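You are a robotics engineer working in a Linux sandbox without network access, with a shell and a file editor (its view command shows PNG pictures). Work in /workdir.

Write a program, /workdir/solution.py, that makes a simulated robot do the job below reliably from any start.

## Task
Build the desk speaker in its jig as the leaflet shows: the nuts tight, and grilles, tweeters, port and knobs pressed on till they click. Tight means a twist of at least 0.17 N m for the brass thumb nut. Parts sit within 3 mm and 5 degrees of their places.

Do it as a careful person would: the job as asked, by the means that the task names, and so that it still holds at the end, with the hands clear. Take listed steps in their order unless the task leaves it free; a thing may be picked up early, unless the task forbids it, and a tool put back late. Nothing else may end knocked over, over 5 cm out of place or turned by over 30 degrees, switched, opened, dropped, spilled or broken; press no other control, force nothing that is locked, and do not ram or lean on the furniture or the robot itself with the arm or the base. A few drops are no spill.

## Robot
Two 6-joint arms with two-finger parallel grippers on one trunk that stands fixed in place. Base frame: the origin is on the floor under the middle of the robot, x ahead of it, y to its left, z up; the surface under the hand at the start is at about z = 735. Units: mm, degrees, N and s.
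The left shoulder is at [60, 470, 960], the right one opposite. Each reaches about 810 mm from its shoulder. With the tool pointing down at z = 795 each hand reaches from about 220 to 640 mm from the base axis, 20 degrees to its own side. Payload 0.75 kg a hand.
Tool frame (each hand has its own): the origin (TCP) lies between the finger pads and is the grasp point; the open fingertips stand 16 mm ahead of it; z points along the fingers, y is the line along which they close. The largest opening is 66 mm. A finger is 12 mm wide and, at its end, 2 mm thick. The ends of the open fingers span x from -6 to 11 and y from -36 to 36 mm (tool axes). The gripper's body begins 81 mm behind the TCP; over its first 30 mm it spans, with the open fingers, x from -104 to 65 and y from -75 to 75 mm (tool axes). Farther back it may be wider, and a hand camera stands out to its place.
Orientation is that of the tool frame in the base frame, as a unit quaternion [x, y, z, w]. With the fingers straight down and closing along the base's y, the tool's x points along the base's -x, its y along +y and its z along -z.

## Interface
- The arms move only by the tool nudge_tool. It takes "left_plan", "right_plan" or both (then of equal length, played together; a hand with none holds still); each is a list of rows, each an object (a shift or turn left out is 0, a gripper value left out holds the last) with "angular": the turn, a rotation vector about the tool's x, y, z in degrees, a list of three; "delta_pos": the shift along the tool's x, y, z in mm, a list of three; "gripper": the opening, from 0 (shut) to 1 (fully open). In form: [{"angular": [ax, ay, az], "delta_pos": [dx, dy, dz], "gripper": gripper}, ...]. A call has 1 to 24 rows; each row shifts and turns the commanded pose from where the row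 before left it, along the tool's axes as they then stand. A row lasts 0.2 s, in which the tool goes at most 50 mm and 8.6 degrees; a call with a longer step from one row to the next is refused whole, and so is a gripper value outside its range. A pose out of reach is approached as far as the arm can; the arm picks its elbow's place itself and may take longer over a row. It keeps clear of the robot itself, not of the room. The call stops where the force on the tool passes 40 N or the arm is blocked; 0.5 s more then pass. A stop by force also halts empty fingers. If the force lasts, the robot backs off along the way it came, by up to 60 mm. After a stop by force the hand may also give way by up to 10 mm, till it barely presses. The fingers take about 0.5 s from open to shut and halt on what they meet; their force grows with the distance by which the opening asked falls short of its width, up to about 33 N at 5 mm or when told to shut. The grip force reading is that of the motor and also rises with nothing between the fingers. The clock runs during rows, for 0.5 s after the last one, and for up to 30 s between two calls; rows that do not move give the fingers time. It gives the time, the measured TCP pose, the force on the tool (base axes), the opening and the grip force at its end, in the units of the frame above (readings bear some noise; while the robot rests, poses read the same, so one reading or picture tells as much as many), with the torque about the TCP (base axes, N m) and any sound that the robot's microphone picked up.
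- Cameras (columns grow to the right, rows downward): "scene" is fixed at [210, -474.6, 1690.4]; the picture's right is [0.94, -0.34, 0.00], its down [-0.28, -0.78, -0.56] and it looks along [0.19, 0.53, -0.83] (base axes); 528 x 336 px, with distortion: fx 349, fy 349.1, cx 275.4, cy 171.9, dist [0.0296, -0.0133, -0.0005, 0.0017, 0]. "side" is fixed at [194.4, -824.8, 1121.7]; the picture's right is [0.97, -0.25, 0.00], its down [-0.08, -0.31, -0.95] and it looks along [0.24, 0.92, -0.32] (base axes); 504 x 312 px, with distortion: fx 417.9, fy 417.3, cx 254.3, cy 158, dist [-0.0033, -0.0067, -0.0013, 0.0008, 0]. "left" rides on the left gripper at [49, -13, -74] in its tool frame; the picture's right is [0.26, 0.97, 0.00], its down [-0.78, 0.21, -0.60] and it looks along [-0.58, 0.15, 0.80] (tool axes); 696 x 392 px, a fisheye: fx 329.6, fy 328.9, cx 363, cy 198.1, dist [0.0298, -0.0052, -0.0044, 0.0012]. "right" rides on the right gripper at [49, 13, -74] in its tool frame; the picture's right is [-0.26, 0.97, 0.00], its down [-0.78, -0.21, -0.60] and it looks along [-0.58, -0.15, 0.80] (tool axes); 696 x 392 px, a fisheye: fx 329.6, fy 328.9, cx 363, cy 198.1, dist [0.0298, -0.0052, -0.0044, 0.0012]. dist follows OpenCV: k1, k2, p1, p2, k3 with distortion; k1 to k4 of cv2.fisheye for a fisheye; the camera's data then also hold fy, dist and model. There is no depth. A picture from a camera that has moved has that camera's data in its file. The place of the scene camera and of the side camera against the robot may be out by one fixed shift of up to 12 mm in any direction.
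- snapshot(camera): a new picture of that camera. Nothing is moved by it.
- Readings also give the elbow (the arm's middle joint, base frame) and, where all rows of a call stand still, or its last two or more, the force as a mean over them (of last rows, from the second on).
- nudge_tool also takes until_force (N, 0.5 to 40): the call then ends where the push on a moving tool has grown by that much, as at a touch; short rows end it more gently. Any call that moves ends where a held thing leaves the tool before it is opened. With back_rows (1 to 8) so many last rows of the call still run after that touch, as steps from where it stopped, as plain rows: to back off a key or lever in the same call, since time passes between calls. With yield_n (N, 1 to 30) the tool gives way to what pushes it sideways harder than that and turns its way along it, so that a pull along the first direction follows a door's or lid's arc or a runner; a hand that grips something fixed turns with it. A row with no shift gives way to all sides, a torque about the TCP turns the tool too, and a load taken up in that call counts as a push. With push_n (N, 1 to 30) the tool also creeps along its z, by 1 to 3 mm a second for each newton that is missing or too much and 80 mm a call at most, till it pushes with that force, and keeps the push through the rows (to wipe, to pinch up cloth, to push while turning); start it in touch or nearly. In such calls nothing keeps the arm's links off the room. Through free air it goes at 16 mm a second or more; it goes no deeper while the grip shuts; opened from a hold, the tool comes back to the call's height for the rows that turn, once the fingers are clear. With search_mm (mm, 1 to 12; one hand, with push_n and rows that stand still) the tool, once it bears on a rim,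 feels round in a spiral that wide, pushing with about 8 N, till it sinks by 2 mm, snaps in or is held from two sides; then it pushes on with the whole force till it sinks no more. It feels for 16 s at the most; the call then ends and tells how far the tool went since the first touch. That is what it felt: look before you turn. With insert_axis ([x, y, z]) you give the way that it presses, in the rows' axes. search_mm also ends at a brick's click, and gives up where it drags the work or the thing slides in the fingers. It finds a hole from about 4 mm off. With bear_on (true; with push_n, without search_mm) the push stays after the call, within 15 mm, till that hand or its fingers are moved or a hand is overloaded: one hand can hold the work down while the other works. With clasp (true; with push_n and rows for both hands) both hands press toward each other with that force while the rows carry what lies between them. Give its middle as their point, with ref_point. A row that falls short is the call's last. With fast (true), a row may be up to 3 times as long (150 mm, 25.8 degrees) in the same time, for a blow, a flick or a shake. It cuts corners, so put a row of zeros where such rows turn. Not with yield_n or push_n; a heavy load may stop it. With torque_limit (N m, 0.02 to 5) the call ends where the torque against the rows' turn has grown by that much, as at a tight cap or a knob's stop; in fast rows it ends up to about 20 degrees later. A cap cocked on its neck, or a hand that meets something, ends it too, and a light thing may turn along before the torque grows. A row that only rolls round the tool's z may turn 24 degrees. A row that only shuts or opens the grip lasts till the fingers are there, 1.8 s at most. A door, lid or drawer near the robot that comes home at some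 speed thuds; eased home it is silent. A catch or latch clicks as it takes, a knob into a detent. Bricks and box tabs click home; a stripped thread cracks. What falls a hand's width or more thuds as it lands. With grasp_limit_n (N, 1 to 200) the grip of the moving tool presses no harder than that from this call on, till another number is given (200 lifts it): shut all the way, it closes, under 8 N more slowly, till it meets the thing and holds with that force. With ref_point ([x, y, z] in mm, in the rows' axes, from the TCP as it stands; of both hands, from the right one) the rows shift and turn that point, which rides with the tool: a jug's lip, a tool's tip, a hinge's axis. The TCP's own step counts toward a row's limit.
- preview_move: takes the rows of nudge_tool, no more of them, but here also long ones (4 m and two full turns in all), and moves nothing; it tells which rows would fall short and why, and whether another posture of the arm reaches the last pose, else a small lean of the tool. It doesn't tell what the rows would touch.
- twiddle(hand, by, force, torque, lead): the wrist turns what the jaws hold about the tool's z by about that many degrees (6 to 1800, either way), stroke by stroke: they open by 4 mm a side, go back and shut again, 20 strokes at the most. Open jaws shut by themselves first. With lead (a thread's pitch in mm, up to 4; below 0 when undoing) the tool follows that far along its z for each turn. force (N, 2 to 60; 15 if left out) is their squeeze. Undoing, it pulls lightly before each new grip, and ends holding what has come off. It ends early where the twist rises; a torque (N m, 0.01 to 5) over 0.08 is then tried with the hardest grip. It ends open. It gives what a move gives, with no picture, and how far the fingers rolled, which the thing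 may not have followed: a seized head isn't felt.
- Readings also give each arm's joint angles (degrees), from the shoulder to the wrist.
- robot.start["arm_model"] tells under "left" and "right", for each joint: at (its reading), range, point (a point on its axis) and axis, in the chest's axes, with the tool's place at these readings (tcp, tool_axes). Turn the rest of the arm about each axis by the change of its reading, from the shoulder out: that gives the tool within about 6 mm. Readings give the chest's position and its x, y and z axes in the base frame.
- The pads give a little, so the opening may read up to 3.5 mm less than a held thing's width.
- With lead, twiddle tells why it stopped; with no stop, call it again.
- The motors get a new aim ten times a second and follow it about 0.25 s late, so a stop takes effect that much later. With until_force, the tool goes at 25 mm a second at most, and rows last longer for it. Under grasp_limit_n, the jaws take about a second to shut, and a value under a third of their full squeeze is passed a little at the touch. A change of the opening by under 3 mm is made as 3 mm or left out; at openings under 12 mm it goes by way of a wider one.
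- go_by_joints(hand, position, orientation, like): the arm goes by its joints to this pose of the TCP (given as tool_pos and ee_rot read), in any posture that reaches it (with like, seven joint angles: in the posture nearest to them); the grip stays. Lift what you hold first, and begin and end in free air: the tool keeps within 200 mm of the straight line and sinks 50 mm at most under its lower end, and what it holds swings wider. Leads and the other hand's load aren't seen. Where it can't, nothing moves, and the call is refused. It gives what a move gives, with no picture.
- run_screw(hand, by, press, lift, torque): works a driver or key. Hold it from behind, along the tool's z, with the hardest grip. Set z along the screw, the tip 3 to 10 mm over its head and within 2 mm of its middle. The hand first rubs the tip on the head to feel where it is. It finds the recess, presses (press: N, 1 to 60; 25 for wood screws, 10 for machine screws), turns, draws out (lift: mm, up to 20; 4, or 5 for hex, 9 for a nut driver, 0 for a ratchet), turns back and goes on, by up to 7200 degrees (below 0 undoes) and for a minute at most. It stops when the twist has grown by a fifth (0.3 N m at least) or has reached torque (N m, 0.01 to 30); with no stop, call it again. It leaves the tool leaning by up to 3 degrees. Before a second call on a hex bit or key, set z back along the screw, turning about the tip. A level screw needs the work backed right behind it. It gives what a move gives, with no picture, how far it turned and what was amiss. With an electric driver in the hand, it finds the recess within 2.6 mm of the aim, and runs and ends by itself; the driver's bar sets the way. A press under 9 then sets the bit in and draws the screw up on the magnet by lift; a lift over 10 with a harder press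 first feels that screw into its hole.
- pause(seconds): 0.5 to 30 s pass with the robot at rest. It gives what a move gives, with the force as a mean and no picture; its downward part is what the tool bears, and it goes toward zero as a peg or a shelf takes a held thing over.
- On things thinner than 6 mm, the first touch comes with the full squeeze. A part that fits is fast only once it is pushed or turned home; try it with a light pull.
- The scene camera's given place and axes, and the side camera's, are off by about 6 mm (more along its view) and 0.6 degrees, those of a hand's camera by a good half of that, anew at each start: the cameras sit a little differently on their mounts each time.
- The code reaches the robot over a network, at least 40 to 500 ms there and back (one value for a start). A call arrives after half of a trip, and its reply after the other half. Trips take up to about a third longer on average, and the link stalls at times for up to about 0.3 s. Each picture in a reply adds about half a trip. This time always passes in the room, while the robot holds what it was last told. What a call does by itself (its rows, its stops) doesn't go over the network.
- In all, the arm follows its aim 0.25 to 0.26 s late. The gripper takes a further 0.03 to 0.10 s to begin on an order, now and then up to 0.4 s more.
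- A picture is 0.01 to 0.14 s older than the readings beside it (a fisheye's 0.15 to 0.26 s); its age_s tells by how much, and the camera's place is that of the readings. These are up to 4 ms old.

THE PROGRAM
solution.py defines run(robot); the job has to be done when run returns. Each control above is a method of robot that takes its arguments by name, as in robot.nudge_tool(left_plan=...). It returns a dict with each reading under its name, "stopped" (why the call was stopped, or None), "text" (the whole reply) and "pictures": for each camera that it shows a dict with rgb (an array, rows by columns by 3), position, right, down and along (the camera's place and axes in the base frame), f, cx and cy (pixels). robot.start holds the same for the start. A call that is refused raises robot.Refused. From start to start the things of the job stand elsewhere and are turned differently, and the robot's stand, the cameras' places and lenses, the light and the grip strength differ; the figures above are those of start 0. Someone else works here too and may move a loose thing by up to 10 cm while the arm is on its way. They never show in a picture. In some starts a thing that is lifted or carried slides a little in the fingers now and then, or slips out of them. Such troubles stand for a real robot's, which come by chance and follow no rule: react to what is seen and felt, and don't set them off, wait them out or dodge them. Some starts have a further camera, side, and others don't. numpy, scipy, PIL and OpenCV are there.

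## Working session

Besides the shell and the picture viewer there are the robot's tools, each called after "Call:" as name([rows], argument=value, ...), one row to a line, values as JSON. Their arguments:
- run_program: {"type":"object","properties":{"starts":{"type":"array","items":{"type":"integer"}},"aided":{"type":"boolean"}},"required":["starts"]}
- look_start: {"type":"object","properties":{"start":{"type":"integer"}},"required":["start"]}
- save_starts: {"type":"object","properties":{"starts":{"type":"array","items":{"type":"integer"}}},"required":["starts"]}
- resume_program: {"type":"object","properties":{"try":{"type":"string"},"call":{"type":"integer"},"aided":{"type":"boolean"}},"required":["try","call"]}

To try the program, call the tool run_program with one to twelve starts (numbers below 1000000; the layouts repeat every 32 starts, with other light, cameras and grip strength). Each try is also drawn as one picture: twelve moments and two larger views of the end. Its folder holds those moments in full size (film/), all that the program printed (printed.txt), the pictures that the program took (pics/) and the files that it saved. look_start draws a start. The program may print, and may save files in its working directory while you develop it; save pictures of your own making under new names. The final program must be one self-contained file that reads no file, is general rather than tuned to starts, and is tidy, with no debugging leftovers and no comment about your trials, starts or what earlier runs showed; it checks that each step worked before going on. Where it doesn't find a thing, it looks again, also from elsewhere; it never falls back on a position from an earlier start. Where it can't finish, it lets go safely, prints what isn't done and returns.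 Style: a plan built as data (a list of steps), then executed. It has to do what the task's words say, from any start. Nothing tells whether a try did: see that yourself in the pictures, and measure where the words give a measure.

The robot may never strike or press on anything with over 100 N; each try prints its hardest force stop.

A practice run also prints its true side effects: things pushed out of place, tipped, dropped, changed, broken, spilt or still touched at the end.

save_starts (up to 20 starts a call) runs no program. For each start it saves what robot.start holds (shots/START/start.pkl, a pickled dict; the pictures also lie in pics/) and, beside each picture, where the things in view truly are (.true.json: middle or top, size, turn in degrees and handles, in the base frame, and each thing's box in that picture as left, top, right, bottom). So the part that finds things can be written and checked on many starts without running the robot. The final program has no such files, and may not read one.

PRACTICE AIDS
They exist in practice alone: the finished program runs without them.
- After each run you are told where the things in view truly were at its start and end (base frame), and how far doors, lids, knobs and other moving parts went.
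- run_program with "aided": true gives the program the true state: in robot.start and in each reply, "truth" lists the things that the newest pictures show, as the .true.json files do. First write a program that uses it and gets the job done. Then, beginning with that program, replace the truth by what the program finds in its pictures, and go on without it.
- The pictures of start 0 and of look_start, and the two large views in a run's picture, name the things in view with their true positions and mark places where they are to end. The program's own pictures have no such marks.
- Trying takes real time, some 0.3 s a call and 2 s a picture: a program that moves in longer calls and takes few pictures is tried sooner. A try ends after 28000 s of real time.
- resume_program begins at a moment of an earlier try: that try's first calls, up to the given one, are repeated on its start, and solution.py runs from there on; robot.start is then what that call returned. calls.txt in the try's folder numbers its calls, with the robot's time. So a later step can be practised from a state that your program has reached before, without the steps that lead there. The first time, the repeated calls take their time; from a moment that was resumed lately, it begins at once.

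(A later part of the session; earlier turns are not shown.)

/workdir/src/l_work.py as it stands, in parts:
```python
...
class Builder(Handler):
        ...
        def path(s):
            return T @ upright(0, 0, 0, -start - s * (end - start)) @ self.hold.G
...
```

```bash
cd /workdir/src; cat d_models.py f_find.py
```

```text
# ---------------------------------------------------------------------------------------------
# The kit. Each part's origin is the middle of its underside, its axes are the cabinet's when fitted
# ---------------------------------------------------------------------------------------------

GREY, PLY, WALNUT, SHADOW = (165, 165, 162), (235, 190, 130), (125, 85, 55), (45, 35, 25)
BLACK, BRASS, SILVER, WHITE = (35, 33, 32), (215, 165, 45), (215, 215, 215), (235, 232, 222)
RED, GREEN, BLUE, FOAM = (200, 25, 28), (20, 125, 55), (15, 100, 200), (215, 200, 105)
STEEL, DOME = (150, 155, 147), (70, 68, 68)

CABINET_FOOT = TABLE - 0.7
FLOOR, RIM, FACE, STUD_TOP, SHAFT_TOP = 8.8, 69.7, 78.7, 87.0, 89.8
END_WALL = 135.5
SIGNS = (1, -1)
STUDS = [(-50, 120), (50, 120), (-50, -120), (50, -120)]


def cabinet_solids():
    solids = [box((-61, 61), (-131, 131), (0, FLOOR), (200, 160, 110), False)]
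    solids += [cylinder(x, y, (RIM, STUD_TOP), 5, SILVER) for x, y in STUDS]
    for s in SIGNS:
        solids += [box((s * 61, s * 70), (-140, 140), (0, RIM), WALNUT),
                   box((-61, 61), (s * 131, s * 140), (0, RIM), WALNUT),
                   box((s * 60.99, s * 61), (-131, 131), (FLOOR, FLOOR + 0.01), WALNUT),
                   box((-61, 61), (s * 130.99, s * 131), (FLOOR, FLOOR + 0.01), WALNUT),
                   cylinder(16, s * 21, (FLOOR, 17.7), 4, (170, 115, 20)),
                   box((-48.2, -3.8), (s * 33.9, s * 36.7), (FLOOR, 16.3), BLACK),
                   box((-48.2, -45.4), (s * 14.4, s * 36.7), (FLOOR, 16.3), BLACK),
                   box((-6.6, -3.8), (s * 14.4, s * 36.7), (FLOOR, 16.3), BLACK)]
        for u in SIGNS:
            solids += [box((u * 39.3, u * 61), (s * 109.3, s * 131), (FLOOR, RIM), PLY)]
            solids += [box((u * 55.1, u * 61), (s * 42 + k * 3.4, s * 42 + k * 8.5), (FLOOR, 66.9), PLY)
                       for k in SIGNS]
    return solids


def baffle_solids(z=0.0):
    holes = [(-26, 0, 28)] + [(x, y, 6.3) for x, y in STUDS]
    for s in SIGNS:
        holes += [(-18, s * 78, 42), (38, s * 78, 24), (39, s * 16, 9)]
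    return [box((-70, 70), (-140, 140), (z, z + 9), (245, 195, 125))] + [
        spot(x, y, z + 9, diameter, SHADOW) for x, y, diameter in holes]


def closed_cabinet_solids():
    return [box((-70, 70), (-140, 140), (0, RIM), WALNUT), *baffle_solids(RIM),
            *[cylinder(x, y, (FACE, STUD_TOP), 5, SILVER) for x, y in STUDS],
            *[cylinder(39, s * 16, (FACE, SHAFT_TOP - 1), 6, STEEL) for s in SIGNS]]


def amplifier_solids():
    solids = [box(span(0, 44.4), span(0, 56.8), (0, 1.6), GREEN), box((-19.1, -5.1), span(0, 21.6), (1.6, 20.5), BLACK)]
    for s in SIGNS:
        solids += [box(span(8, 17.3), span(s * 16, 15.3), (1.6, 24.55), (60, 130, 85), False),
                   box(span(8, 17.3), span(s * 16, 15.3), (24.55, 24.6), WHITE),
                   cylinder(8, s * 16, (24.6, 78.5), 6, STEEL), spot(8, s * 16, 80.5, 4.2, WHITE),
                   spot(-15, s * 21, 1.6, 4.3, (75, 85, 72))]
    return solids


def pad_shape(width):
    return Cushion(78, width, 28, FOAM)


FULL_SQUEEZE, LIGHT_SQUEEZE = 200, 6
OUTWARD_PITCHES = (0, 8, 16, 20, 24, 28, 32, 40)
PITCHES = OUTWARD_PITCHES + (-10, -20, -30)
TOPPLED_PITCHES = (-38, -30, -20, -10, 0, 12, 24, 34, 44)


class Grip:
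    """Where the fingertips go on a part, how the hand may be turned there, and what counts against it."""

    def __init__(self, point, width, yaws=(0,), pitches=PITCHES, cost=0.0):
        self.point, self.width, self.cost = np.array(point, float), width, cost
        self.turns = list(product(yaws, pitches))

    def tool(self, yaw, pitch):
        """The tool's pose in the part's axes, with the fingertips' lowest corner at the grip's height."""
        R = pointing(yaw, pitch)
        return pose(self.point + TIP_HALF_WIDTH * abs(R[2, 0]) * UP - R @ TIP, R)


class Kind:
    """A sort of part.

    outline: the height and size of its plainest rim. period: the least turn that leaves it the same.
    foot: the height that it lies at in the kit. crisp: whether its edges tell how far away it is.
    rim: the opening at which the fingertips bear on its rim, to press it home."""

    def __init__(self, name, shape, outline, colour, period, grips,
                 foot=TABLE, weight=0.3, squeeze=FULL_SQUEEZE, crisp=True, rim=None):
        self.name, self.shape, self.colour = name, shape, np.array(colour, float)
        self.level, self.size, self.period, self.grips = outline[0], outline[1:], period, grips
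        self.foot, self.weight, self.squeeze, self.crisp, self.rim = foot, weight, squeeze, crisp, rim
        self.round = len(self.size) == 1
        self.height = self.shape.high[2]
        self.radius = self.size[0] / 2 if self.round else float(np.hypot(*self.shape.high[:2]))
        self.middle, self.tilt = self.height / 2 * UP, 0


class ToppledKind(Kind):
    """A round part as it lies on its side or on its top. The fingers take it across its widest rim, or by its ends."""

    def __init__(self, kind, tilt):
        shape, width, grips = Toppled(kind.shape, tilt), kind.size[0], []
        pinch = apply(shape.P, (kind.grips[0].point + kind.level * UP) / 2)
        for yaw, pitch in product((0, 180), TOPPLED_PITCHES):
            R = pointing(yaw, pitch)
            point = pinch + R @ (TIP - PINCH) - TIP_HALF_WIDTH * abs(R[2, 0]) * UP
            grips.append(Grip((*point[:2], max(point[2], 1.5)), width, (yaw,), (pitch,)))
        if 80 < tilt < 100:
            grips.append(Grip((0, 0, width / 2 - 5), 2 * shape.high[0], (90, -90)))
        size, period = ((width,), 15) if tilt == 180 else (2 * shape.high[:2], 360)
        super().__init__(f"toppled {kind.name}", shape, (pinch[2], *size), kind.colour, period, grips)
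        self.tilt = tilt


def round_kind(name, solids, level, diameter, colour, grip_height, plain=False, **more):
    return Kind(name, Shape(solids, 1.5, plain), (level, diameter), colour, 15,
                [Grip((0, 0, grip_height), diameter)], **more)


CABINET = Kind("cabinet", Shape(cabinet_solids()), (RIM, 140, 280), (150, 110, 70), 180, [])
CLOSED_CABINET = Shape(closed_cabinet_solids())
# One finger goes into the port's hole. The more it slants, the farther forward it goes, and the worse it holds.
BAFFLE = Kind("baffle", Shape(baffle_solids()), (9, 140, 280), PLY, 360,
              [Grip((-53.8, s * pitch / 5, pitch / 20 - 1), 32.5, (s * 90,), (pitch,), 0.012 * pitch ** 2)
               for s in SIGNS for pitch in range(0, 37, 4)], foot=TABLE + 20, weight=2.0)
# By one of its shafts the amplifier can be held from any side on which the other is out of the fingers' way.
SHAFT_GRIPS = [Grip(rot_z(yaw) @ (3, 0, 0) + (8, s * 16, 63), 6, (yaw,), (26, 30, 34, 38, 42, 46), 8.0)
               for s in SIGNS for yaw in range(-90 * s - 105, -90 * s + 106, 15)]
AMPLIFIER = Kind("amplifier", Shape(amplifier_solids(), 2.0, plain=True), (1.6, 44.4, 56.8), (70, 125, 85), 360,
                 [Grip((8, 0, 12), 47.4, (0, 180)), Grip((4, 0, 17), 47.4, (0, 180), cost=0.8),
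                  Grip((8, 0, 62), 38, (0, 180), cost=3.5), *SHAFT_GRIPS])
BATTERY = Kind("battery", Shape([box(span(0, 34.7), span(0, 63.2), (1, 18.3), BLUE),
                                 box(span(0, 16.4), span(0, 50.8), (18.3, 18.6), WHITE)], 2.0),
               (17, 37, 66), (100, 150, 210), 180,
               [Grip((0, y, z), 37, (90,), cost=0.03 * abs(y) + 0.2 * (z - 9))
                for y in (0, 10, -10, 20, -20, 26, -26) for z in (9, 12)], weight=0.9)
# Held off its middle, a divider's near end shows to the camera.
DIVIDER = Kind("divider", Shape([box(span(0, 120), span(0, 5.35), (0, 60), PLY)], 2.0, plain=True),
               (60, 120.8, 6), PLY, 180,
               [Grip((-30, 0, z), 6, pitches=OUTWARD_PITCHES, cost=0.1 * (z - 35)) for z in (35, 43)],
               foot=TABLE + 5, crisp=False)
PAD = Kind("pad", pad_shape(45.5), (28, 78, 46), FOAM, 180,
           [Grip((x, 0, z), 44, pitches=[pitch for pitch in PITCHES if abs(x - 0.85 * pitch) <= 22],
                 cost=0.02 * abs(x) + 0.4 * (z - 18)) for x in (0, 7, -7, 14, -14) for z in (18, 21)],
           weight=0.0, squeeze=LIGHT_SQUEEZE, crisp=False)
NUT = round_kind("nut", [cylinder(0, 0, (0, 3.3), 14, BRASS), cylinder(0, 0, (3.3, 12.4), 24.6, BRASS),
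                         *[spot(0, 0, z, 6.2, (130, 100, 30)) for z in (-0.02, 12.4)]],
                 12.4, 24.5, BRASS, 3.0, plain=True, squeeze=LIGHT_SQUEEZE)
DRIVER = round_kind("driver", [cylinder(0, 0, (0, 11), 32, BLACK), cylinder(0, 0, (11, 16), 33, BLACK, False),
                               cylinder(0, 0, (16, 21.6), 38, BLACK, False), cylinder(0, 0, (21.6, 29.1), 51.6, SILVER),
                               spot(0, 0, 32.1, 42, SILVER)], 29.1, 51.6, SILVER, 22.0, plain=True)
GRILLE = round_kind("grille", [cylinder(0, 0, (0, 14.2), 58, (45, 45, 45)),
                               cylinder(0, 0, (-0.02, 0), 54, (12, 12, 12), False),
                               cylinder(0, 0, (-0.04, -0.02), 46, (110, 110, 110), False)],
                    14.2, 58, (60, 60, 60), 5.0, rim=50)
TWEETER = round_kind("tweeter", [cylinder(0, 0, (0, 10.5), 23, BLACK), cylinder(0, 0, (10.5, 19), 32.3, SILVER),
                                 spot(0, 0, 19, 21.4, DOME), cylinder(0, 0, (19, 24), 8, DOME, False)],
                     19, 32.3, (130, 130, 130), 11.5, rim=27)
PORT = round_kind("port", [cylinder(0, 0, (0, 35.4), 27.4, BLACK), cylinder(0, 0, (35.4, 42.1), 39, (50, 48, 46)),
                           spot(0, 0, 42.1, 26.9, (12, 12, 12)), spot(0, 0, -0.02, 23, (12, 12, 12))],
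                  42.1, 39, BLACK, 35.5, rim=31)
KNOB = round_kind("knob", [cylinder(0, 0, (0, 15.5), 20.2, RED), spot(0, 0, -0.02, 6.3, (80, 10, 12))],
                  15.5, 20.2, RED, 5.0, rim=8)

RACK_SLOTS = (22, -22)
RACK = Shape([box(span(0, 84), (y + s * 3.5, y + s * 13), (-5, 18), WALNUT, False) for s in SIGNS for y in RACK_SLOTS])
FULL_RACK = Kind("divider rack",
                 Shape(RACK.solids + [box(span(0, 120.8), span(y, 6), (0, 60), PLY) for y in RACK_SLOTS]),
                 (60, 120.8, 50), (150, 115, 70), 180, [], foot=DIVIDER.foot)
REST = Shape([box(span(0, 96), span(0, 94), (-20, -0.1), PLY)])
JIG = Shape([box((u * 41, u * 86), (s * 105, s * 161), (0, 17), PLY) for u in SIGNS for s in SIGNS])

# ---------------------------------------------------------------------------------------------
# The hand, in tool axes
# ---------------------------------------------------------------------------------------------

MIRROR = {"left": 1, "right": -1}
FULL_OPENING = 66.0
TIP = np.array([4.5, 0.0, 15.0])
TIP_HALF_WIDTH = 5.0
PINCH = TIP - 6 * UP
# Sections through a finger: z, its two ends along x, and its two faces outward of the opening.
FINGER = [(14.3, (-0.5, 9.5), (0.0, 1.8)), (-38.0, (-19.0, 20.1), (4.8, 22.9)),
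          (-50.0, (-23.5, 28.0), (5.0, 36.0)), (-81.0, (-34.0, 30.0), (6.0, 38.0))]
# The undersides of the left hand's body, its far bracket and its camera: two ends as x and z, and the span along y.
HAND_FACES = [((-32, -81), (34, -81), (-75, 75)), ((-32, -105), (-104, -98), (-25, 25)),
              ((34, -86), (57, -69), (-30, 1)), ((57, -69), (76, -85), (-30, 1))]


def finger_pieces(width):
    """The corners of the convex pieces of both fingers."""
    return [np.array([(x, s * (width / 2 + y), z) for z, xs, ys in pair for x in xs for y in ys])
            for s in SIGNS for pair in zip(FINGER, FINGER[1:])]


class FingerOutline:
    """The dark outline of the open fingers, as a hand's own camera sees it."""

    def __init__(self, width):
        (z0, x0, y0), (z1, x1, y1) = FINGER[:2]
        lines = [((x1[0], y1[0], z1), (x0[0], y0[0], z0), 18), ((x0[0], y0[0], z0), (x0[1], y0[0], z0), 4),
                 ((x0[1], y0[1] * 0.7, z0), (x1[1], y1[1], z1), 22)]
        rows = []
        for s in SIGNS:
            for start, end, count in lines:
                start, end = ((np.add(p, (0, width / 2, 0))) * (1, s, 1) for p in (start, end))
                along = np.linspace(0, 1, count + 2)[1:-1, None]
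                rows.append(np.c_[start + along * (end - start), np.tile(-s * unit(end - start), (count, 1))])
        self.rows = np.vstack(rows)

    def seen(self, view, T, others=(), most=None):
        return self.rows, unit(np.ones((len(self.rows), 3)))


@cache
def hand_points(side, width):
    """Points spread over the fingers and over the underside of the hand's body."""
    points = []
    for (z0, xs0, ys0), (z1, xs1, ys1) in zip(FINGER, FINGER[1:]):
        for s in np.linspace(0, 1, int((z0 - z1) / 3.5)):
            xs, ys = np.add(xs0, s * np.subtract(xs1, xs0)), np.add(ys0, s * np.subtract(ys1, ys0))
            points += [(x, sign * (width / 2 + y), z0 + s * (z1 - z0))
                       for x in np.linspace(*xs, 5) for y in ys for sign in SIGNS]
    for start, end, ys in HAND_FACES:
        points += [(x, MIRROR[side] * y, z) for x, z in np.linspace(start, end, 7)
                   for y in np.linspace(*ys, 5 + (ys[1] - ys[0]) // 12)]
    return np.array(points)

# ---------------------------------------------------------------------------------------------
# Finding parts in a picture
# ---------------------------------------------------------------------------------------------

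class Plan:
    """A picture redrawn from above for one height, with the direction of its edges."""

    def __init__(self, view, z, region, step):
        (x0, x1), (y0, y1) = region
        self.origin, self.step = np.array([x0, y0]), step
        columns, rows = int((x1 - x0) / step / 8) + 1, int((y1 - y0) / step / 8) + 1
        x, y = np.meshgrid(x0 + step * (8 * np.arange(columns) + 3.5), y0 + step * (8 * np.arange(rows) + 3.5))
        pixels = view.project(np.dstack([x, y, z + 0 * x])).astype(np.float32)
        pixels = cv2.resize(pixels, (8 * columns, 8 * rows), interpolation=cv2.INTER_LINEAR)
        self.image = cv2.GaussianBlur(cv2.remap(view.image, pixels, None, cv2.INTER_LINEAR), (0, 0), 0.7)
        self.shown = cv2.erode(cv2.remap(view.free, pixels, None, cv2.INTER_NEAREST), np.ones((3, 3)))
        dx, dy = (cv2.Sobel(self.image, cv2.CV_32F, a, 1 - a) / 8 for a in (1, 0))
        xx, xy, yy = (dx * dx).sum(2), (dx * dy).sum(2), (dy * dy).sum(2)
        faint = np.square(0.018 * (np.linalg.norm(self.image, axis=2) + 60))
        self.field = [part * self.shown / (xx + yy + faint) for part in (xx - yy, 2 * xy)]

    def outline_scores(self, size, yaw):
        """How well an outline of this size and turn matches the edges about each place."""
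        if len(size) == 1:
            normal = np.linspace(0, 2 * np.pi, 90, False)
            points = size[0] / 2 * np.c_[np.cos(normal), np.sin(normal)]
        else:
            a, b = (np.arange(-length / 2 + 1, length / 2, 1.0) for length in size)
            points = np.vstack([np.c_[a, 0 * a + s * size[1] / 2] for s in SIGNS]
                               + [np.c_[0 * b + s * size[0] / 2, b] for s in SIGNS]) @ rot_z(yaw)[:2, :2].T
            normal = np.radians(yaw + np.r_[np.full(2 * len(a), 90), np.zeros(2 * len(b))])
        cells = np.rint(points / self.step).astype(int)
        half = np.abs(cells).max()
        total = 0
        for field, weights in zip(self.field, (np.cos(2 * normal), np.sin(2 * normal))):
            kernel = np.zeros((2 * half + 1, 2 * half + 1), np.float32)
            np.add.at(kernel, (cells[:, 1] + half, cells[:, 0] + half), weights / len(points))
            total = total + cv2.filter2D(field, -1, kernel, borderType=cv2.BORDER_CONSTANT)
        return total


def colour_gap(seen, expected):
    """How unlike two colours are: hue counts for much, brightness for little."""
    a, b = np.log(seen + 25), np.log(expected + 25)
    light = (a - b).mean(-1)
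    hue = np.linalg.norm(a - b - light[..., None], axis=-1)
    vivid = np.linalg.norm(b - b.mean(-1, keepdims=True), axis=-1)
    return np.hypot(hue / (0.22 + 0.55 * vivid), light / 0.9)


def white_balance(view):
    """The gains that make the table look grey."""
    colours = view.image[::4, ::4][view.free[::4, ::4] > 0]
    dull = colours[(np.ptp(colours, axis=1) < 0.16 * colours.max(1)) & (colours.mean(1) > 70)]
    return np.array(GREY) / np.median(dull, 0) if len(dull) > 200 else np.ones(3)


def patch(view, shape, T, others):
    """The shape's pixels in sight, as they show and as they should, and what share of it they are."""
    ends = np.array([shape.low, shape.high])
    corners = view.project(apply(T, [(x, y, z) for x in ends[:, 0] for y in ends[:, 1] for z in ends[:, 2]]))
    pixels = np.dstack(np.meshgrid(*np.linspace(corners.min(0), corners.max(0), 28).T)).reshape(-1, 2)
    rays = view.rays(pixels)
    whole = np.isfinite(shape.cast(apply(inv(T), view.eye), rays @ T[:3, :3])[0])
    _, colours, which = cast_scene([(shape, T), *others], view.eye, rays)
    shown = (which == 0) & view.shows(pixels)
    return view.sample(pixels)[shown] * view.gains, colours[shown], shown.sum() / max(whole.sum(), 1)


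def likeness(view, shape, T, others=()):
    """The share of the shape's pixels that have its colours, lessened where much of it is hidden."""
    seen, expected, in_sight = patch(view, shape, T, others)
    return np.mean(1 / (1 + colour_gap(seen, expected) ** 4)) * min(1.0, in_sight / 0.6) if len(seen) > 4 else 0.0


def pattern_match(view, shape, T, others):
    """How well the light and the dark within the shape's outline agree with the picture, from -1 to 1."""
    seen, expected = (np.log(colours.mean(1) + 25) for colours in patch(view, shape, T, others)[:2])
    return unit(seen - seen.mean()) @ unit(expected - expected.mean()) if len(seen) > 4 else 0.0


def candidates(view, kind, region, foot=TABLE, yaws=None, most=6, free=lambda T: True):
    """Places where the picture shows the outline and the colour of a kind of part."""
    step = 3.0 if kind.radius > 100 else 1.5
    plan = Plan(view, foot + kind.level, region, step)
    inner = max(3, int(0.6 * min(kind.size) / step))
    fitting = colour_gap(cv2.blur(plan.image, (inner, inner)) * view.gains, kind.colour) < 1.6
    if not (fitting & (plan.shown > 0)).any():
        return []
    if yaws is None:
        yaws = [0] if kind.round else np.arange(0, 180, max(3, 300 / kind.radius))
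    scores = np.array([plan.outline_scores(kind.size, yaw) for yaw in yaws])
    best = scores.max(0) * fitting
    apart = 2 * int(max(8, min(kind.size) / 3) / step) + 1
    peaks = np.argwhere((best == cv2.dilate(best, np.ones((apart, apart)))) & (best > 0.2))
    found = [(best[v, u], upright(*(plan.origin + step * np.array([u, v])), foot, yaws[scores[:, v, u].argmax()]))
             for v, u in peaks[np.argsort(-best[tuple(peaks.T)])[:8 * most]]]
    return [(score, T) for score, T in found if free(T)][:most]


def odd_places(view, kind, region, foot, known, most=6):
    """Places of a part's size, with edges or with its body's colour, that the known things do not account for."""
    plan = Plan(view, foot + kind.radius / 2, region, 1.5)
    cells = np.dstack(np.meshgrid(*(np.arange(0, count, 2) for count in plan.shown.shape[::-1])))
    points = np.dstack([plan.origin + plan.step * cells, np.full(cells.shape[:2], foot + kind.radius / 2)])
    covered = cast_scene(known, view.eye, unit(points.reshape(-1, 3) - view.eye))[2].reshape(cells.shape[:2]) >= 0
    tinted = (colour_gap(plan.image * view.gains, kind.shape.colours[0]) < 0.75) * plan.shown
    busy = (np.hypot(*plan.field) + tinted)[::2, ::2] * (cv2.dilate(covered.astype(np.uint8), np.ones((3, 3))) == 0)
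    busy, places = cv2.GaussianBlur(busy, (0, 0), kind.radius / 5), []
    while len(places) < most and busy.max() > 0.15:
        point = points.reshape(-1, 3)[busy.argmax()]
        places.append(pose((*point[:2], foot)))
        busy[np.linalg.norm(points - point, axis=2) < 8 + 0.6 * kind.radius] = 0
    return places
```

```bash
cd /workdir/src; cat i_plan.py j_move.py
```

```text
# ---------------------------------------------------------------------------------------------
# Choosing how to hold a part, and by which way it gets to its place
# ---------------------------------------------------------------------------------------------

PICK_SLACK, RELEASE_SLACK = 11.0, 6.0
RELAY_COST, HOPELESS = 5.0, 40.0
LONGEST_STROKE, LEFT_TILT = 240, 8
BACKED_OFF = pose((15, 0, -70))
SHOULDER_MOUNT = (174.0, 362.0)  # it reaches so far ahead, from so far aside on
HAND_CORNERS = [(x, s * y, z) for x, y, z in ((76, 30, -85), (34, 75, -81), (-32, 75, -81), (-104, 25, -98))
                for s in SIGNS]


class Slant:
    """A turn of a part about its lowest corner, with a shift that keeps that corner off the walls till it is so deep.

    righting: row by row, the shares of the turn and of the shift, and a swing to the side in degrees."""

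    def __init__(self, corner, turn, shift, depth=0.0, righting=()):
        self.corner, self.turn, self.shift = (np.array(vector, float) for vector in (corner, turn, shift))
        self.depth, self.righting = depth, righting

    def pose(self, turn=1.0, shift=1.0, swing=0.0):
        return shifted(turned(pose(), rot_z(swing) @ rot(turn * self.turn), self.corner), shift * self.shift)


SQUARE = Slant((0, 0, 0), (0, 0, 0), (0, 0, 0))


class Step:
    """A part and its seat in the cabinet's axes.

    entry: how far over the seat it may first touch. finish: how it is fixed there.
    release: how it lies in the seat when it is let go. slant: how it is held to get one corner in first.
    hover: where it is held for the first look, from its first touch. stop: another seat to change grip in.
    slack: how far aside of the seat it may show at the end."""

    def __init__(self, kind, seat, entry=0.0, finish="set_down", release=SQUARE, slant=SQUARE, hover=(0, 0, 9),
                 stop=None, slack=4.5):
        self.kind, self.entry, self.finish, self.slant, self.slack = kind, entry, finish, slant, slack
        self.seat, self.hover = pose(seat) if np.ndim(seat) == 1 else seat, np.array(hover, float)
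        self.release = self.seat @ release.pose()
        self.stop = stop and Step(kind, stop, entry, finish, release, slant, hover)

    def approach(self, cabinet):
        return shifted(cabinet @ self.release @ self.slant.pose(), self.entry * UP + self.hover)


class Hold:
    """A hand on a part. G is the tool's pose in the part's axes; stroke is how far it can turn the part in its seat."""

    def __init__(self, side, grip, turn):
        self.side, self.grip, self.pitch, self.stroke = side, grip, turn[1], 0
        self.G = self.planned = grip.tool(*turn)
        self.cost = grip.cost + 0.05 * max(self.pitch, -2 * self.pitch)


class Leg:
    """One carry, to a step's seat. At each end the part counts as turned within its symmetry as the hold needs."""

    def __init__(self, cost, hold=None, step=None, first_turn=None, last_turn=None):
        self.cost, self.hold, self.step, self.first_turn, self.last_turn = cost, hold, step, first_turn, last_turn


def posture_cost(side, T, longest, lowest):
    """What it counts against a pose that the arm is near its limits there."""
    spare = longest - stretch(side, T)
    x, y, _ = apply(T, HAND_CORNERS).T
    if spare < 2 or np.any((x < SHOULDER_MOUNT[0]) & (np.abs(y) > SHOULDER_MOUNT[1])):
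        return np.inf
    _, lift, elbow, roll, bend, spin = joints_of(side, T)
    if lift > lowest or elbow > 165 or abs(roll) > 115 or not 24 < bend < 118 or abs(spin) > 158:
        return np.inf
    return max(0, 16 - spare) / 6 + max(0, lift - lowest + 5) / 3 + max(0, 50 - bend) / 12 + (spin / 110) ** 2


def shortlist(table):
    """The two cheapest holds for each arm and pitch, the cheapest first."""
    holds = []
    for hold in sorted(table, key=lambda hold: table[hold][0]):
        if sum((other.side, other.pitch) == (hold.side, hold.pitch) for other in holds) < 2:
            holds.append(hold)
    return holds


class Planner:
    """Its tables give, for each hold that works at a place, the cost and the part's best turn for it."""

    def __init__(self, bench, part):
        self.bench, self.part, self.kind, self.relief = bench, part, part.kind, bench.relief(part)
        self.limits = {side: (bench.calibration.longest(side), bench.calibration.lowest(side)) for side in SIDES}
        self.turns = [upright(0, 0, 0, -yaw) for yaw in range(0, 360, self.kind.period)]
        self.holds = [Hold(side, grip, turn) for side in SIDES for grip in self.kind.grips for turn in grip.turns]

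    def cost(self, hold, T, approach, slack, bound=np.inf):
        side, grasp = hold.side, T @ hold.G
        cost = posture_cost(side, approach @ hold.G, *self.limits[side]) + hold.cost
        if cost >= bound or any(np.isinf(posture_cost(side, U, *self.limits[side]))
                                for U in (grasp, grasp @ BACKED_OFF)):
            return np.inf
        for failed in self.bench.awkward:
            twist = twist_between(failed, grasp, failed[:3, 3])
            cost += 4 * np.exp(-np.sum(np.square(twist / (60, 60, 60, 20, 20, 20))))
        return cost + self.relief.penalty(apply(grasp, hand_points(side, min(FULL_OPENING, hold.grip.width + slack))))

    def table(self, holds, T, approach, slack):
        table = {}
        for hold in holds:
            for turn in self.turns:
                bound = table.get(hold, (np.inf,))[0]
                cost = self.cost(hold, T @ turn, approach @ turn, slack, bound)
                if cost < bound:
                    table[hold] = cost, turn
        return table

    def taking(self, holds, T):
        return self.table(holds, T, lifted(T, self.kind.height + 10), PICK_SLACK)

    def hardship(self, T):
        """The cost of the easiest way to take the part from a pose."""
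        return min([HOPELESS] + [cost for cost, _ in self.taking(self.holds, T).values()])

    def giving(self, holds, step):
        cabinet = self.bench.cabinet
        if step.finish == "sweep":
            return self.sweeping(holds, [cabinet @ step.along(run, 0) for run in np.linspace(0, step.length, 20)])
        if step.finish == "screw_on":
            return self.turning(holds, cabinet @ step.release, step.approach(cabinet))
        table = self.table(holds, cabinet @ step.release, step.approach(cabinet), RELEASE_SLACK)
        if step.finish == "bed_down":
            return {hold: (cost + max(0, hold.pitch - 14), turn)
                    for hold, (cost, turn) in table.items() if hold.pitch >= 0}
        return table

    def sweeping(self, holds, poses):
        """A sweep costs as much as its worst pose."""
        table = self.table(holds, poses[0], lifted(poses[0], RIM), 0)
        return {hold: (max([cost] + [self.cost(hold, T, T, 0) for T in poses]), turn)
                for hold, (cost, turn) in table.items()}

    def turning(self, holds, T, approach):
        """For a nut, the best turn is the one from which the hand can go on clockwise the farthest."""
        table = {}
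        for hold in holds:
            costs = [self.cost(hold, T @ turn, approach @ turn, PICK_SLACK) for turn in self.turns] * 2
            spins = [joints_of(hold.side, T @ turn @ hold.G)[5] for turn in self.turns] * 2
            for first, turn in enumerate(self.turns):
                for last in range(first + 1, first + LONGEST_STROKE // self.kind.period + 1):
                    if abs(spins[last] - spins[last - 1]) > 60:
                        break
                    stroke = (last - first) * self.kind.period
                    cost = max(costs[first:last + 1]) + 500 / stroke
                    if cost < table.get(hold, (np.inf,))[0]:
                        table[hold], hold.stroke = (cost, turn), stroke
        return table

    def free_places(self):
        """Free places on the table between the arms."""
        angle = np.linspace(0, 2 * np.pi, 24, False)
        disc = np.vstack([r * np.c_[np.cos(angle), np.sin(angle), 0 * angle]
                          for r in np.linspace(0, self.kind.radius, 5)])
        places = []
        for aside, back in product(sorted(range(-200, 201, 20), key=abs), (190, 165, 140, 115)):
            T = upright(self.bench.cabinet[0, 3] - back, aside, TABLE)
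            if all(distance(T, U) > 30 for U in places) and self.relief.depths(apply(T, disc))[-1] < 0:
                places.append(T)
        return places

    def stops(self, step):
        """Where the part may be put down for a while: a free seat, or a free place on the table."""
        cabinet = self.bench.cabinet
        seats = [stop for stop in [step.stop]
                 if stop and all(distance(part.T, cabinet @ stop.seat) > 20 for part in self.bench.parts)]
        places = self.free_places()[:12] if self.kind.foot == TABLE else []
        return seats + [Step(self.kind, inv(cabinet) @ T @ upright(0, 0, 0, yaw), hover=(0, 0, 14))
                        for T in places for yaw in range(0, self.kind.period, 30)]

    def righting(self):
        """The carry to a free place that turns a toppled part the farthest toward its feet. It falls the rest."""
        kind, taking, best = self.kind, self.taking(self.holds, self.part.T), Leg(np.inf)
        places = [T @ upright(0, 0, 0, yaw) for T in self.free_places()[::2] if T[0, 3] > TRUNK_FRONT + 75
                  for yaw in range(0, 360, 30)]
        wanted = min(kind.tilt - LEFT_TILT, TOPPLED_PITCHES[-1] - TOPPLED_PITCHES[0])
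        for hold in shortlist(taking):
            room = {1: TOPPLED_PITCHES[-1] - hold.pitch, -1: hold.pitch - TOPPLED_PITCHES[0], 0: 0}[round(hold.G[1, 1])]
            raised = kind.shape.resting(kind.tilt - min(wanted, room)) @ inv(kind.shape.P)
            so_far = taking[hold][0] + 0.4 * max(0, wanted - room)
            for T in places:
                cost = so_far + self.cost(hold, T @ raised, lifted(T @ raised, 14), RELEASE_SLACK, best.cost - so_far)
                if cost < best.cost:
                    step = Step(kind, inv(self.bench.cabinet) @ T @ raised, finish="tip_down", hover=(0, 0, 14))
                    best = Leg(cost, hold, step, taking[hold][1], pose())
        return best

    def first_leg(self, step):
        """The first carry of the best way to a step's seat, straight or by a stop where the grip is changed."""
        if self.kind.tilt:
            return self.righting()
        taking, giving = self.taking(self.holds, self.part.T), self.giving(self.holds, step)
        best = min((Leg(taking[hold][0] + giving[hold][0], hold, step, taking[hold][1], giving[hold][1])
                    for hold in taking if hold in giving), key=lambda leg: leg.cost, default=Leg(np.inf))
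        first, second = shortlist(taking), shortlist(giving)
        if first and second and best.cost > taking[first[0]][0] + giving[second[0]][0] + RELAY_COST:
            for stop in self.stops(step):
                again = self.taking(second, self.bench.cabinet @ stop.seat)
                onward = RELAY_COST + min((again[hold][0] + giving[hold][0] for hold in again), default=np.inf)
                for hold, (cost, turn) in self.giving(first, stop).items():
                    if taking[hold][0] + cost + onward < best.cost:
                        best = Leg(taking[hold][0] + cost + onward, hold, stop, taking[hold][1], turn)
        return best if best.cost < np.inf else Leg(np.inf)

# ---------------------------------------------------------------------------------------------
# Getting about, and looking
# ---------------------------------------------------------------------------------------------

LOOK_BACK = 58.0
# How a part may sit otherwise in the grip, as it was taken and after a slide.
# These are twists in the tool's axes if the part is crisp, else in its own.
CRISP_LEEWAYS = [1.2, 0.5, 1.2, 0.8, 1.0, 0.8], [4.0, 0.8, 5.0, 2.0, 9.0, 2.0]
ROUND_LEEWAYS = [1.2, 0.5, 1.2, 0.1, 0.1, 0.1], [4.0, 0.8, 5.0, 0.1, 0.1, 0.1]
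VAGUE_LEEWAYS = [3.0, 0.5, 0.6, 0.4, 1.0, 0.4], [4.0, 0.6, 2.5, 0.4, 9.0, 0.4]
SHIFTS = [(0, 0, 0, 0, 0, 0), (0, 0, 4, 0, 0, 0), (4, 0, 0, 0, 0, 0), (-4, 0, 0, 0, 0, 0)]
PIVOTS = [(0, 0, 0, 0, 7, 0), (0, 0, 0, 0, -7, 0)]
SWING_LEEWAY = [0.6, 0.4, 0.6, 0.4, 8.0, 0.4]
ROUND_PIVOTS = [(0, 0, 0, 0, angle, 0) for angle in range(-40, 41, 8) if angle]
PIVOT_LEEWAY = [2, 0.6, 2.5, 0.1, 9, 0.1]
# How a part may sit otherwise in its seat, as twists in the base's axes.
SEAT_LEEWAYS = {DIVIDER: [1, 0.5, 6, 0.4, 3, 0.4], PAD: [3, 3, 0.7, 0.3, 0.3, 3]}


def covariance(T, leeway):
    """A leeway that is given in a pose's axes, as a covariance in the base's."""
    axes = np.kron(np.eye(2), T[:3, :3])
    return axes @ np.diag(np.square(leeway)) @ axes.T


def station(side, x, y, z, yaw=0.0, pitch=0.0):
    """A pose of the left hand, or its mirror image for the right one."""
    return pose((x, MIRROR[side] * y, z), pointing(MIRROR[side] * yaw, pitch))


def parking(side):
    return station(side, 330, 430, 1000)


def vantage(side, point, height, turn, farthest):
    """A pose from which a hand's camera looks down on a point, clear of the robot's body and of the stands."""
    bearing = np.degrees(np.arctan2(*(point[:2] - SHOULDER[side][:2])[::-1])) + turn
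    x, y = point[:2] - 0.15 * height * rot_z(bearing)[:2, 0]
    return pose((np.clip(x, TRUNK_FRONT + 100, farthest), y, point[2] + height), pointing(bearing, -5))


def overlook(part, hold):
    """A pose behind the grasp from which the whole of the part shows between the open fingers, a divider's face too."""
    kind = part.kind
    along = apply(inv(hold.G), kind.shape.rigid_edges[:, :3])[:, 0]
    back = np.clip(max(along.mean() + 10, along.max() - 22), 0, 55)
    aside = -40 * MIRROR[hold.side] * (kind is DIVIDER)
    return part.T @ hold.G @ pose((back, aside, hold.grip.point[2] - kind.height - LOOK_BACK))


class Scout:
    """Moves the hands over the bench and keeps track of where things are."""

    def __init__(self, robot):
        self.arms = Arms(robot)
        self.calibration = self.arms.calibration
        self.bench = Bench(self.calibration)
        self.hold = None

    def travel(self, side, goal, part=None, opening=None, rest=3):
        """Takes a hand, with the part that it may hold, over everything on the way to a pose."""
        arms, relief = self.arms, self.bench.relief(part)
        other = SIDES[1 - SIDES.index(side)]
        if distance(arms.tool(other), parking(other)) > 40 and distance(goal, parking(side)) > 1:
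            self.travel(other, parking(other), rest=0)
        points = hand_points(side, round(max(opening or 0, arms.width(side))))
        droop = np.zeros(len(points))
        if part:
            load = apply(inv(self.hold.G), part.kind.shape.rigid_edges[:, :3])
            points, droop = np.vstack([points, load]), np.r_[droop, 4 + 0.12 * np.linalg.norm(load - PINCH, axis=1)]
        start = arms.tool(side)
        samples = [arms.path(side, start, goal)(s) for s in np.linspace(0, 1, 30)]
        wanting = [relief.depths(apply(T, points) - droop[:, None] * UP)[-1] + 14 for T in samples]
        level = max([T[2, 3] + more for T, more in zip(samples, wanting) if more > 0], default=0)
        if level > start[2, 3] + 2:
            arms.rise(side, level - start[2, 3], 20)
        arms.anchor(side)
        start, above = arms.tool(side), lifted(goal, max(0, level - goal[2, 3]))
        path, last = arms.path(side, start, above), level < goal[2, 3] + 2
        allowed = [relief.overreach(apply(T, points)) for T in (start, above)]

        def clear_of_stands(s):
            excess = relief.overreach(apply(path(s), points)) - np.interp(s, (0, 1), allowed)
            return shifted(path(s), np.array([-max(excess, 0), 0, 0]))

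        if not (arms.follow(side, clear_of_stands, TRAVEL, opening, rest * last)
                and (last or arms.go(side, goal, 20, rest=rest))):
            raise Trouble(f"the {side} arm was stopped on its way")

    def close_in(self, side, goal, opening):
        """Takes an empty hand a short way to a pose: straight where nothing is in between."""
        arms, relief = self.arms, self.bench.relief()
        path, points = arms.path(side, arms.tool(side), goal), hand_points(side, opening)
        depths = [relief.depths(apply(path(s), points))[1] for s in np.linspace(0, 1, 12)]
        if max(depths) > max(0, depths[-1]):
            arms.go(side, lifted(goal, (arms.tool(side) - goal)[2, 3]), GENTLE, opening=opening)
        arms.go(side, goal, GENTLE, opening=opening, rest=3)

    def look_over(self, part, hold):
        """A picture from behind a grasp."""
        T = overlook(part, hold)
        depth = self.bench.relief().depths(apply(T, hand_points(hold.side, FULL_OPENING)))[2]
        self.travel(hold.side, lifted(T, max(0, depth + 4)), opening=FULL_OPENING)
        return self.arms.look(hold.side)

    def look_along(self, side):
        """A picture along the cabinet from one of its ends, in which the table behind it shows too."""
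        x, y = self.bench.cabinet[:2, 3] * (1, MIRROR[side])
        self.travel(side, station(side, x + 30, y + 215, 985, -80), opening=FULL_OPENING)
        return self.arms.look(side)

    def survey(self):
        """Finds the cameras' mounts, the cabinet and the kit's parts."""
        arms, bench, pictures = self.arms, self.bench, {side: [] for side in SIDES}
        for side in SIDES:
            arms.anchor(side)
        for left, right, wanted in ((290, 290, True), (480, 100, True), (290, 290, False), (100, 480, True)):
            arms.go_both({"left": station("left", 350, left, 1035, 0, -14),
                          "right": station("right", 350, right, 1035, 0, -14)}, rest=3)
            for side in SIDES * wanted:
                pictures[side].append(arms.snapshot(side))
        for side in SIDES:
            first = arms.robot.start["pictures"][side]
            self.calibration.mount[side] = find_mount([first, *pictures[side]], arms.given[side])
        views = [arms.look(side, picture) for side in SIDES for picture in pictures[side]]
        if not bench.find_cabinet(views):
            raise Trouble("the cabinet is not in sight")
        views += [self.look_along(side) for side in SIDES]
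        bench.calibrate(views)
        bench.find_parts(views)
        trace("calibration", self.calibration.x)
        trace("lacking", [kind.name for kind in bench.lacking()])

    def glance(self, kind, point, height, turn, reach):
        """Looks down on a point. Gives the quality of the likeliest part of a kind within reach, and that part."""
        side, relief = min(SIDES, key=lambda side: np.linalg.norm(point - SHOULDER[side])), self.bench.relief()
        T = vantage(side, point, height, turn * MIRROR[side], relief.stands - 105)
        self.arms.rise(side, max(0, TABLE + 130 - self.arms.tool(side)[2, 3]), 20)
        self.travel(side, lifted(T, max(0, relief.top_under(T[:3, 3]) + 35 - T[2, 3])), opening=FULL_OPENING)
        view = self.arms.look(side)
        score, part = self.bench.find_stray(view, kind, point, reach)
        trace("look for", kind.name, point, score, part and (part.kind.tilt, part.T[:3, 3], yaw_of(part.T)))
        trace_fit("stray", view, [(part.kind.shape, part.T)] if part else [])
        return score, part

    def look_for(self, kind, near=None):
        """Looks for a part about a place, then all over the bench, then again from other sides and less strictly."""
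        grid = [self.bench.cabinet[:3, 3] + (x, y, 0) for x in (-170, -40, 90) for y in range(-440, 441, 220)]
        if near is not None:
            grid.sort(key=lambda point: np.linalg.norm(point - near))
            grid[:0] = [np.array([near[0] + x, near[1], TABLE]) for x in (0, 70, -70)]
        for count, point in enumerate(grid * 2):
            again = count // len(grid)
            turn = 35 * ((count + again) % 3 - 1)
            least = min(0.45, KIT.get(kind, KIT[FULL_RACK])[1]) * (1 - 0.2 * again)
            first, part = self.glance(kind, point, 170, turn, 170)
            if first > 0.85 * least:
                second, part = self.glance(kind, part.T[:3, 3], 100 + part.kind.radius, turn / 2, 30 + part.kind.radius)
                if second > 0.85 * least and first + 2 * second > 3 * least:
                    self.bench.parts.append(part)
                    return part
        raise Trouble(f"no {kind.name} is to be seen")

    def sight(self, view, part, radius, leeway):
        """Finds a standing part near where it was. Tells whether the picture shows it there."""
        kind, others, T = part.kind, self.bench.things(part) + self.bench.fixtures, part.T
        leeway = [leeway, leeway, 2.5, 0.5, 0.5, 0.01 if kind.round else leeway]
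        fit = view.search(kind.shape, T, leeway, apply(T, kind.middle), radius, others)
        score = quality(view, kind, fit, others) if fit.count else 0.0
        trace("sight", kind.name, fit.share, fit.count, score, twist_between(T, fit.T, T[:3, 3]))
        trace_fit("sight", view, [(kind.shape, fit.T)], others)
        if score < 0.38:
            return False
        ray = apply(fit.T, kind.level * UP) - view.eye
        higher = (fit.T - T)[2, 3]
        part.T = shifted(fit.T, ray / ray[2] * (0.6 * kind.crisp * np.clip(higher, -4, 4) - higher))
        return True

    def see_held(self, view, part):
        """Finds how the part sits in the fingers. Gives the share of its edges that show."""
        hold, kind = self.hold, part.kind
        shape = pad_shape(self.arms.width(hold.side) + 0.75) if kind is PAD else kind.shape
        T, pads = view.tool @ inv(hold.G), apply(view.tool, PINCH)
        axes = np.kron(np.eye(2), view.tool[:3, :3])
        leeways = ROUND_LEEWAYS if kind.round else CRISP_LEEWAYS if kind.crisp else VAGUE_LEEWAYS
        tight, loose = (covariance(view.tool if kind.crisp else T, leeway) for leeway in leeways)

        def best_from(twists, leeway):
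            return max((view.fit(shape, twisted(T, axes @ twist, pads), leeway, pads, (), (12, 8, 5, 3, 2), T)
                        for twist in twists), key=lambda fit: fit.share)

        kept = view.fit(shape, T, tight, pads, (), (8, 5, 3, 2))
        best = max(Fit(T, share=0.3), kept, key=lambda fit: fit.share)
        slid = best_from(SHIFTS + PIVOTS * (not kind.round), loose)
        trace("held", kind.name, best.share, best.count, axes.T @ twist_between(T, best.T, pads),
              slid.share, axes.T @ twist_between(T, slid.T, pads))
        best = slid if slid.share > best.share + 0.12 else best
        if kind.round:
            pivoted = best_from(ROUND_PIVOTS, covariance(view.tool, PIVOT_LEEWAY))
            at_rim = np.radians(angle_between(T, pivoted.T)) * kind.size[0] / 2
            if pivoted.share > max(best.share, slid.share) + 0.06 and at_rim > 1.5:
                best = pivoted
                trace("pivoted", best.share, axes.T @ twist_between(T, best.T, pads))
        trace_fit("held", view, [(shape, best.T)])
        hold.G, part.T = inv(best.T) @ view.tool, best.T
        return best.share if best.count else kept.share

    def see_swing(self, view, part, cabinet):
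        """Finds how far a part that is part way into the cabinet has swung about the fingers' pads."""
        shape, others = part.kind.shape, [(self.bench.host, cabinet)]
        T, pads = view.tool @ inv(self.hold.G), apply(view.tool, PINCH)
        leeway = covariance(view.tool, SWING_LEEWAY)
        starts = [turned(T, rot(angle * view.tool[:3, 1]), pads) for angle in range(-12, 13, 3)]
        best = max((view.fit(shape, U, leeway, pads, others, (8, 5, 3, 2), T) for U in starts),
                   key=lambda fit: fit.share)
        trace("swing", best.share, best.count, twist_between(T, best.T, pads))
        trace_fit("swing", view, [(shape, best.T)], others)
        self.hold.G, part.T = inv(best.T) @ view.tool, best.T

    def see_host(self, view, *without):
        """Finds the cabinet in a picture. Gives the fit, or None."""
        shape, T, others = self.bench.host, self.bench.cabinet, self.bench.others(*without)
        fit = view.search(shape, T, [2.5, 2.5, 1.5, 0.7, 0.7, 1.0], apply(view.tool, TIP), 20, others)
        trace("host", fit.share, fit.count, twist_between(T, fit.T, apply(view.tool, TIP)))
        trace_fit("host", view, [(shape, fit.T)] + [
            pair for pair in others if np.linalg.norm(pair[1][:3, 3] - apply(view.tool, TIP)) < 90], others)
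        return fit if fit.share > 0.35 and fit.count > 20 else None

    def see_seated(self, view, part, seat):
        """Finds a part about a pose in the cabinet's axes. Gives that pose and the part's as they show, or None."""
        kind, believed = part.kind, self.bench.cabinet
        host = kind is not BAFFLE and self.see_host(view, part)
        cabinet = host.T if host else believed
        others = [(shape, cabinet @ inv(believed) @ T) for shape, T in self.bench.things(part)]
        T = cabinet @ seat
        middle = apply(T, kind.middle)
        leeway = np.array(SEAT_LEEWAYS.get(kind, [3, 3, 4, 3, 3, 0.01 if kind.round else 3]))
        fit = view.fit(kind.shape, T, leeway, middle, others, (8, 5, 3, 2))
        if kind is DIVIDER:
            wedged = [view.fit(kind.shape, twisted(T, np.array([0, 0, height, 0, tilt, 0]), middle), leeway,
                               middle + height * UP, others, (12, 8, 5, 3, 2))
                      for height in range(6, 55, 6) for tilt in (0, -5, 5)]
            best = max((fit, *wedged), key=lambda fit: fit.share * fit.count * ((fit.T - T)[2, 3] > -4))
            fit = best if best.share > fit.share + 0.08 or (fit.T - T)[2, 3] < -4 else fit
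        elif fit.share < 0.6:
            wider = view.search(kind.shape, T, leeway * (2, 2, 1, 1, 1, 2), middle, 30, others)
            fit = wider if wider.share > fit.share + 0.1 else fit
        score = quality(view, kind, fit, others) if fit.count else 0.0
        trace("seated", kind.name, fit.share, fit.count, score, twist_between(T, fit.T, middle))
        trace_fit("seated", view, [(kind.shape, fit.T)], others)
        if score < 0.2:
            return None
        part.T = believed @ inv(cabinet) @ fit.T
        return T, fit.T
```

```bash
cd /workdir/runs; cat 025_start1002/pics/000_left.json | head -50 | tr -d '\n ' | cut -c1-600; echo; ls 025_start1002/pics | grep png | tr '\n' ' '; echo; ls 025_start1007/pics | grep png | tr '\n' ' '; cat > ../tmp/sheet2.py <<'E'
import sys, glob, json, cv2, numpy as np, os
run, a, b, out = sys.argv[1], int(sys.argv[2]), int(sys.argv[3]), sys.argv[4]
cols = int(sys.argv[5]) if len(sys.argv) > 5 else 4
fs = sorted(glob.glob(f'/workdir/runs/{run}/pics/*.png'), key=lambda f: int(os.path.basename(f).split('_')[0]))
fs = [f for f in fs if 'scene' not in f and 'side' not in f][a:b]
W = 1600 // cols; H = W * 392 // 696
ims = []
for k, f in enumerate(fs):
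    im = cv2.resize(cv2.imread(f), (W, H), interpolation=cv2.INTER_AREA)
    j = json.load(open(f[:-4] + '.json'))
    p = j.get('position', [0, 0, 0])
    cv2.putText(im, f"{a+k}:{os.path.basename(f)[:-4]} {np.round(p).astype(int).tolist()}", (3, 14), 0, 0.45, (0, 255, 255), 1)
    ims.append(im)
while len(ims) % cols: ims.append(np.zeros_like(ims[0]))
cv2.imwrite(out, np.vstack([np.hstack(ims[i:i+cols]) for i in range(0, len(ims), cols)]))
E
cd ../tmp; python3 sheet2.py 025_start1002 10 38 s1002.png; python3 sheet2.py 025_start1007 10 38 s1007.png
```

```text
{"position":[277.1,123.3,1109.7],"right":[-0.2548,0.9669,0.0148],"down":[0.7823,0.1971,0.5909],"along":[0.5684,0.1622,-0.8066],"f":329.6,"cx":363.0,"cy":198.1,"fy":328.9,"dist":[0.0298,-0.0052,-0.0044,0.0012],"model":"fisheye","age_s":0.179}

000_left.png 000_right.png 000_scene.png 000_side.png 004_left.png 005_right.png 008_left.png 009_right.png 013_left.png 014_right.png 018_left.png 022_right.png 029_left.png 033_left.png 037_left.png 041_left.png 055_left.png 063_left.png 076_left.png 088_left.png 112_left.png 122_left.png 126_right.png 130_left.png 139_left.png 141_left.png 153_left.png 156_left.png 171_left.png 174_left.png 178_left.png 181_left.png 185_left.png 188_left.png 191_left.png 195_left.png 199_right.png 203_right.png 207_left.png 211_right.png 216_left.png 219_left.png 223_right.png 227_right.png 231_left.png 235_right.png 240_left.png 243_left.png 246_left.png 250_left.png 253_left.png 256_left.png 260_left.png 263_left.png 267_right.png 271_right.png 275_left.png 279_right.png 284_left.png 287_left.png 291_right.png 294_right.png 299_left.png 303_right.png 
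000_left.png 000_right.png 000_scene.png 000_side.png 004_left.png 005_right.png 008_left.png 009_right.png 013_left.png 014_right.png 018_left.png 022_right.png 028_left.png 040_left.png 061_left.png 072_left.png 076_right.png 081_left.png 092_left.png 095_left.png 099_left.png 102_left.png 106_left.png 109_left.png 112_left.png 116_left.png 119_left.png 123_left.png 126_left.png 129_left.png 133_left.png 136_left.png 140_left.png 143_left.png 147_left.png 151_right.png 155_right.png 159_left.png 164_right.png 167_right.png 170_right.png 173_right.png 178_left.png 181_left.png 186_left.png 190_left.png 193_left.png 197_left.png 200_left.png 203_left.png 207_left.png 210_left.png 213_left.png 217_left.png 220_left.png 223_left.png 228_right.png 231_right.png 235_left.png 240_right.png 243_right.png 246_right.png 249_right.png 254_left.png 257_left.png 260_left.png 263_left.png 266_left.png 270_left.png 273_left.png 276_left.png 279_left.png 282_left.png 286_left.png 289_left.png 292_left.png 296_right.png 300_right.png 304_left.png 308_right.png 311_right.png 315_right.png 318_right.png 
```

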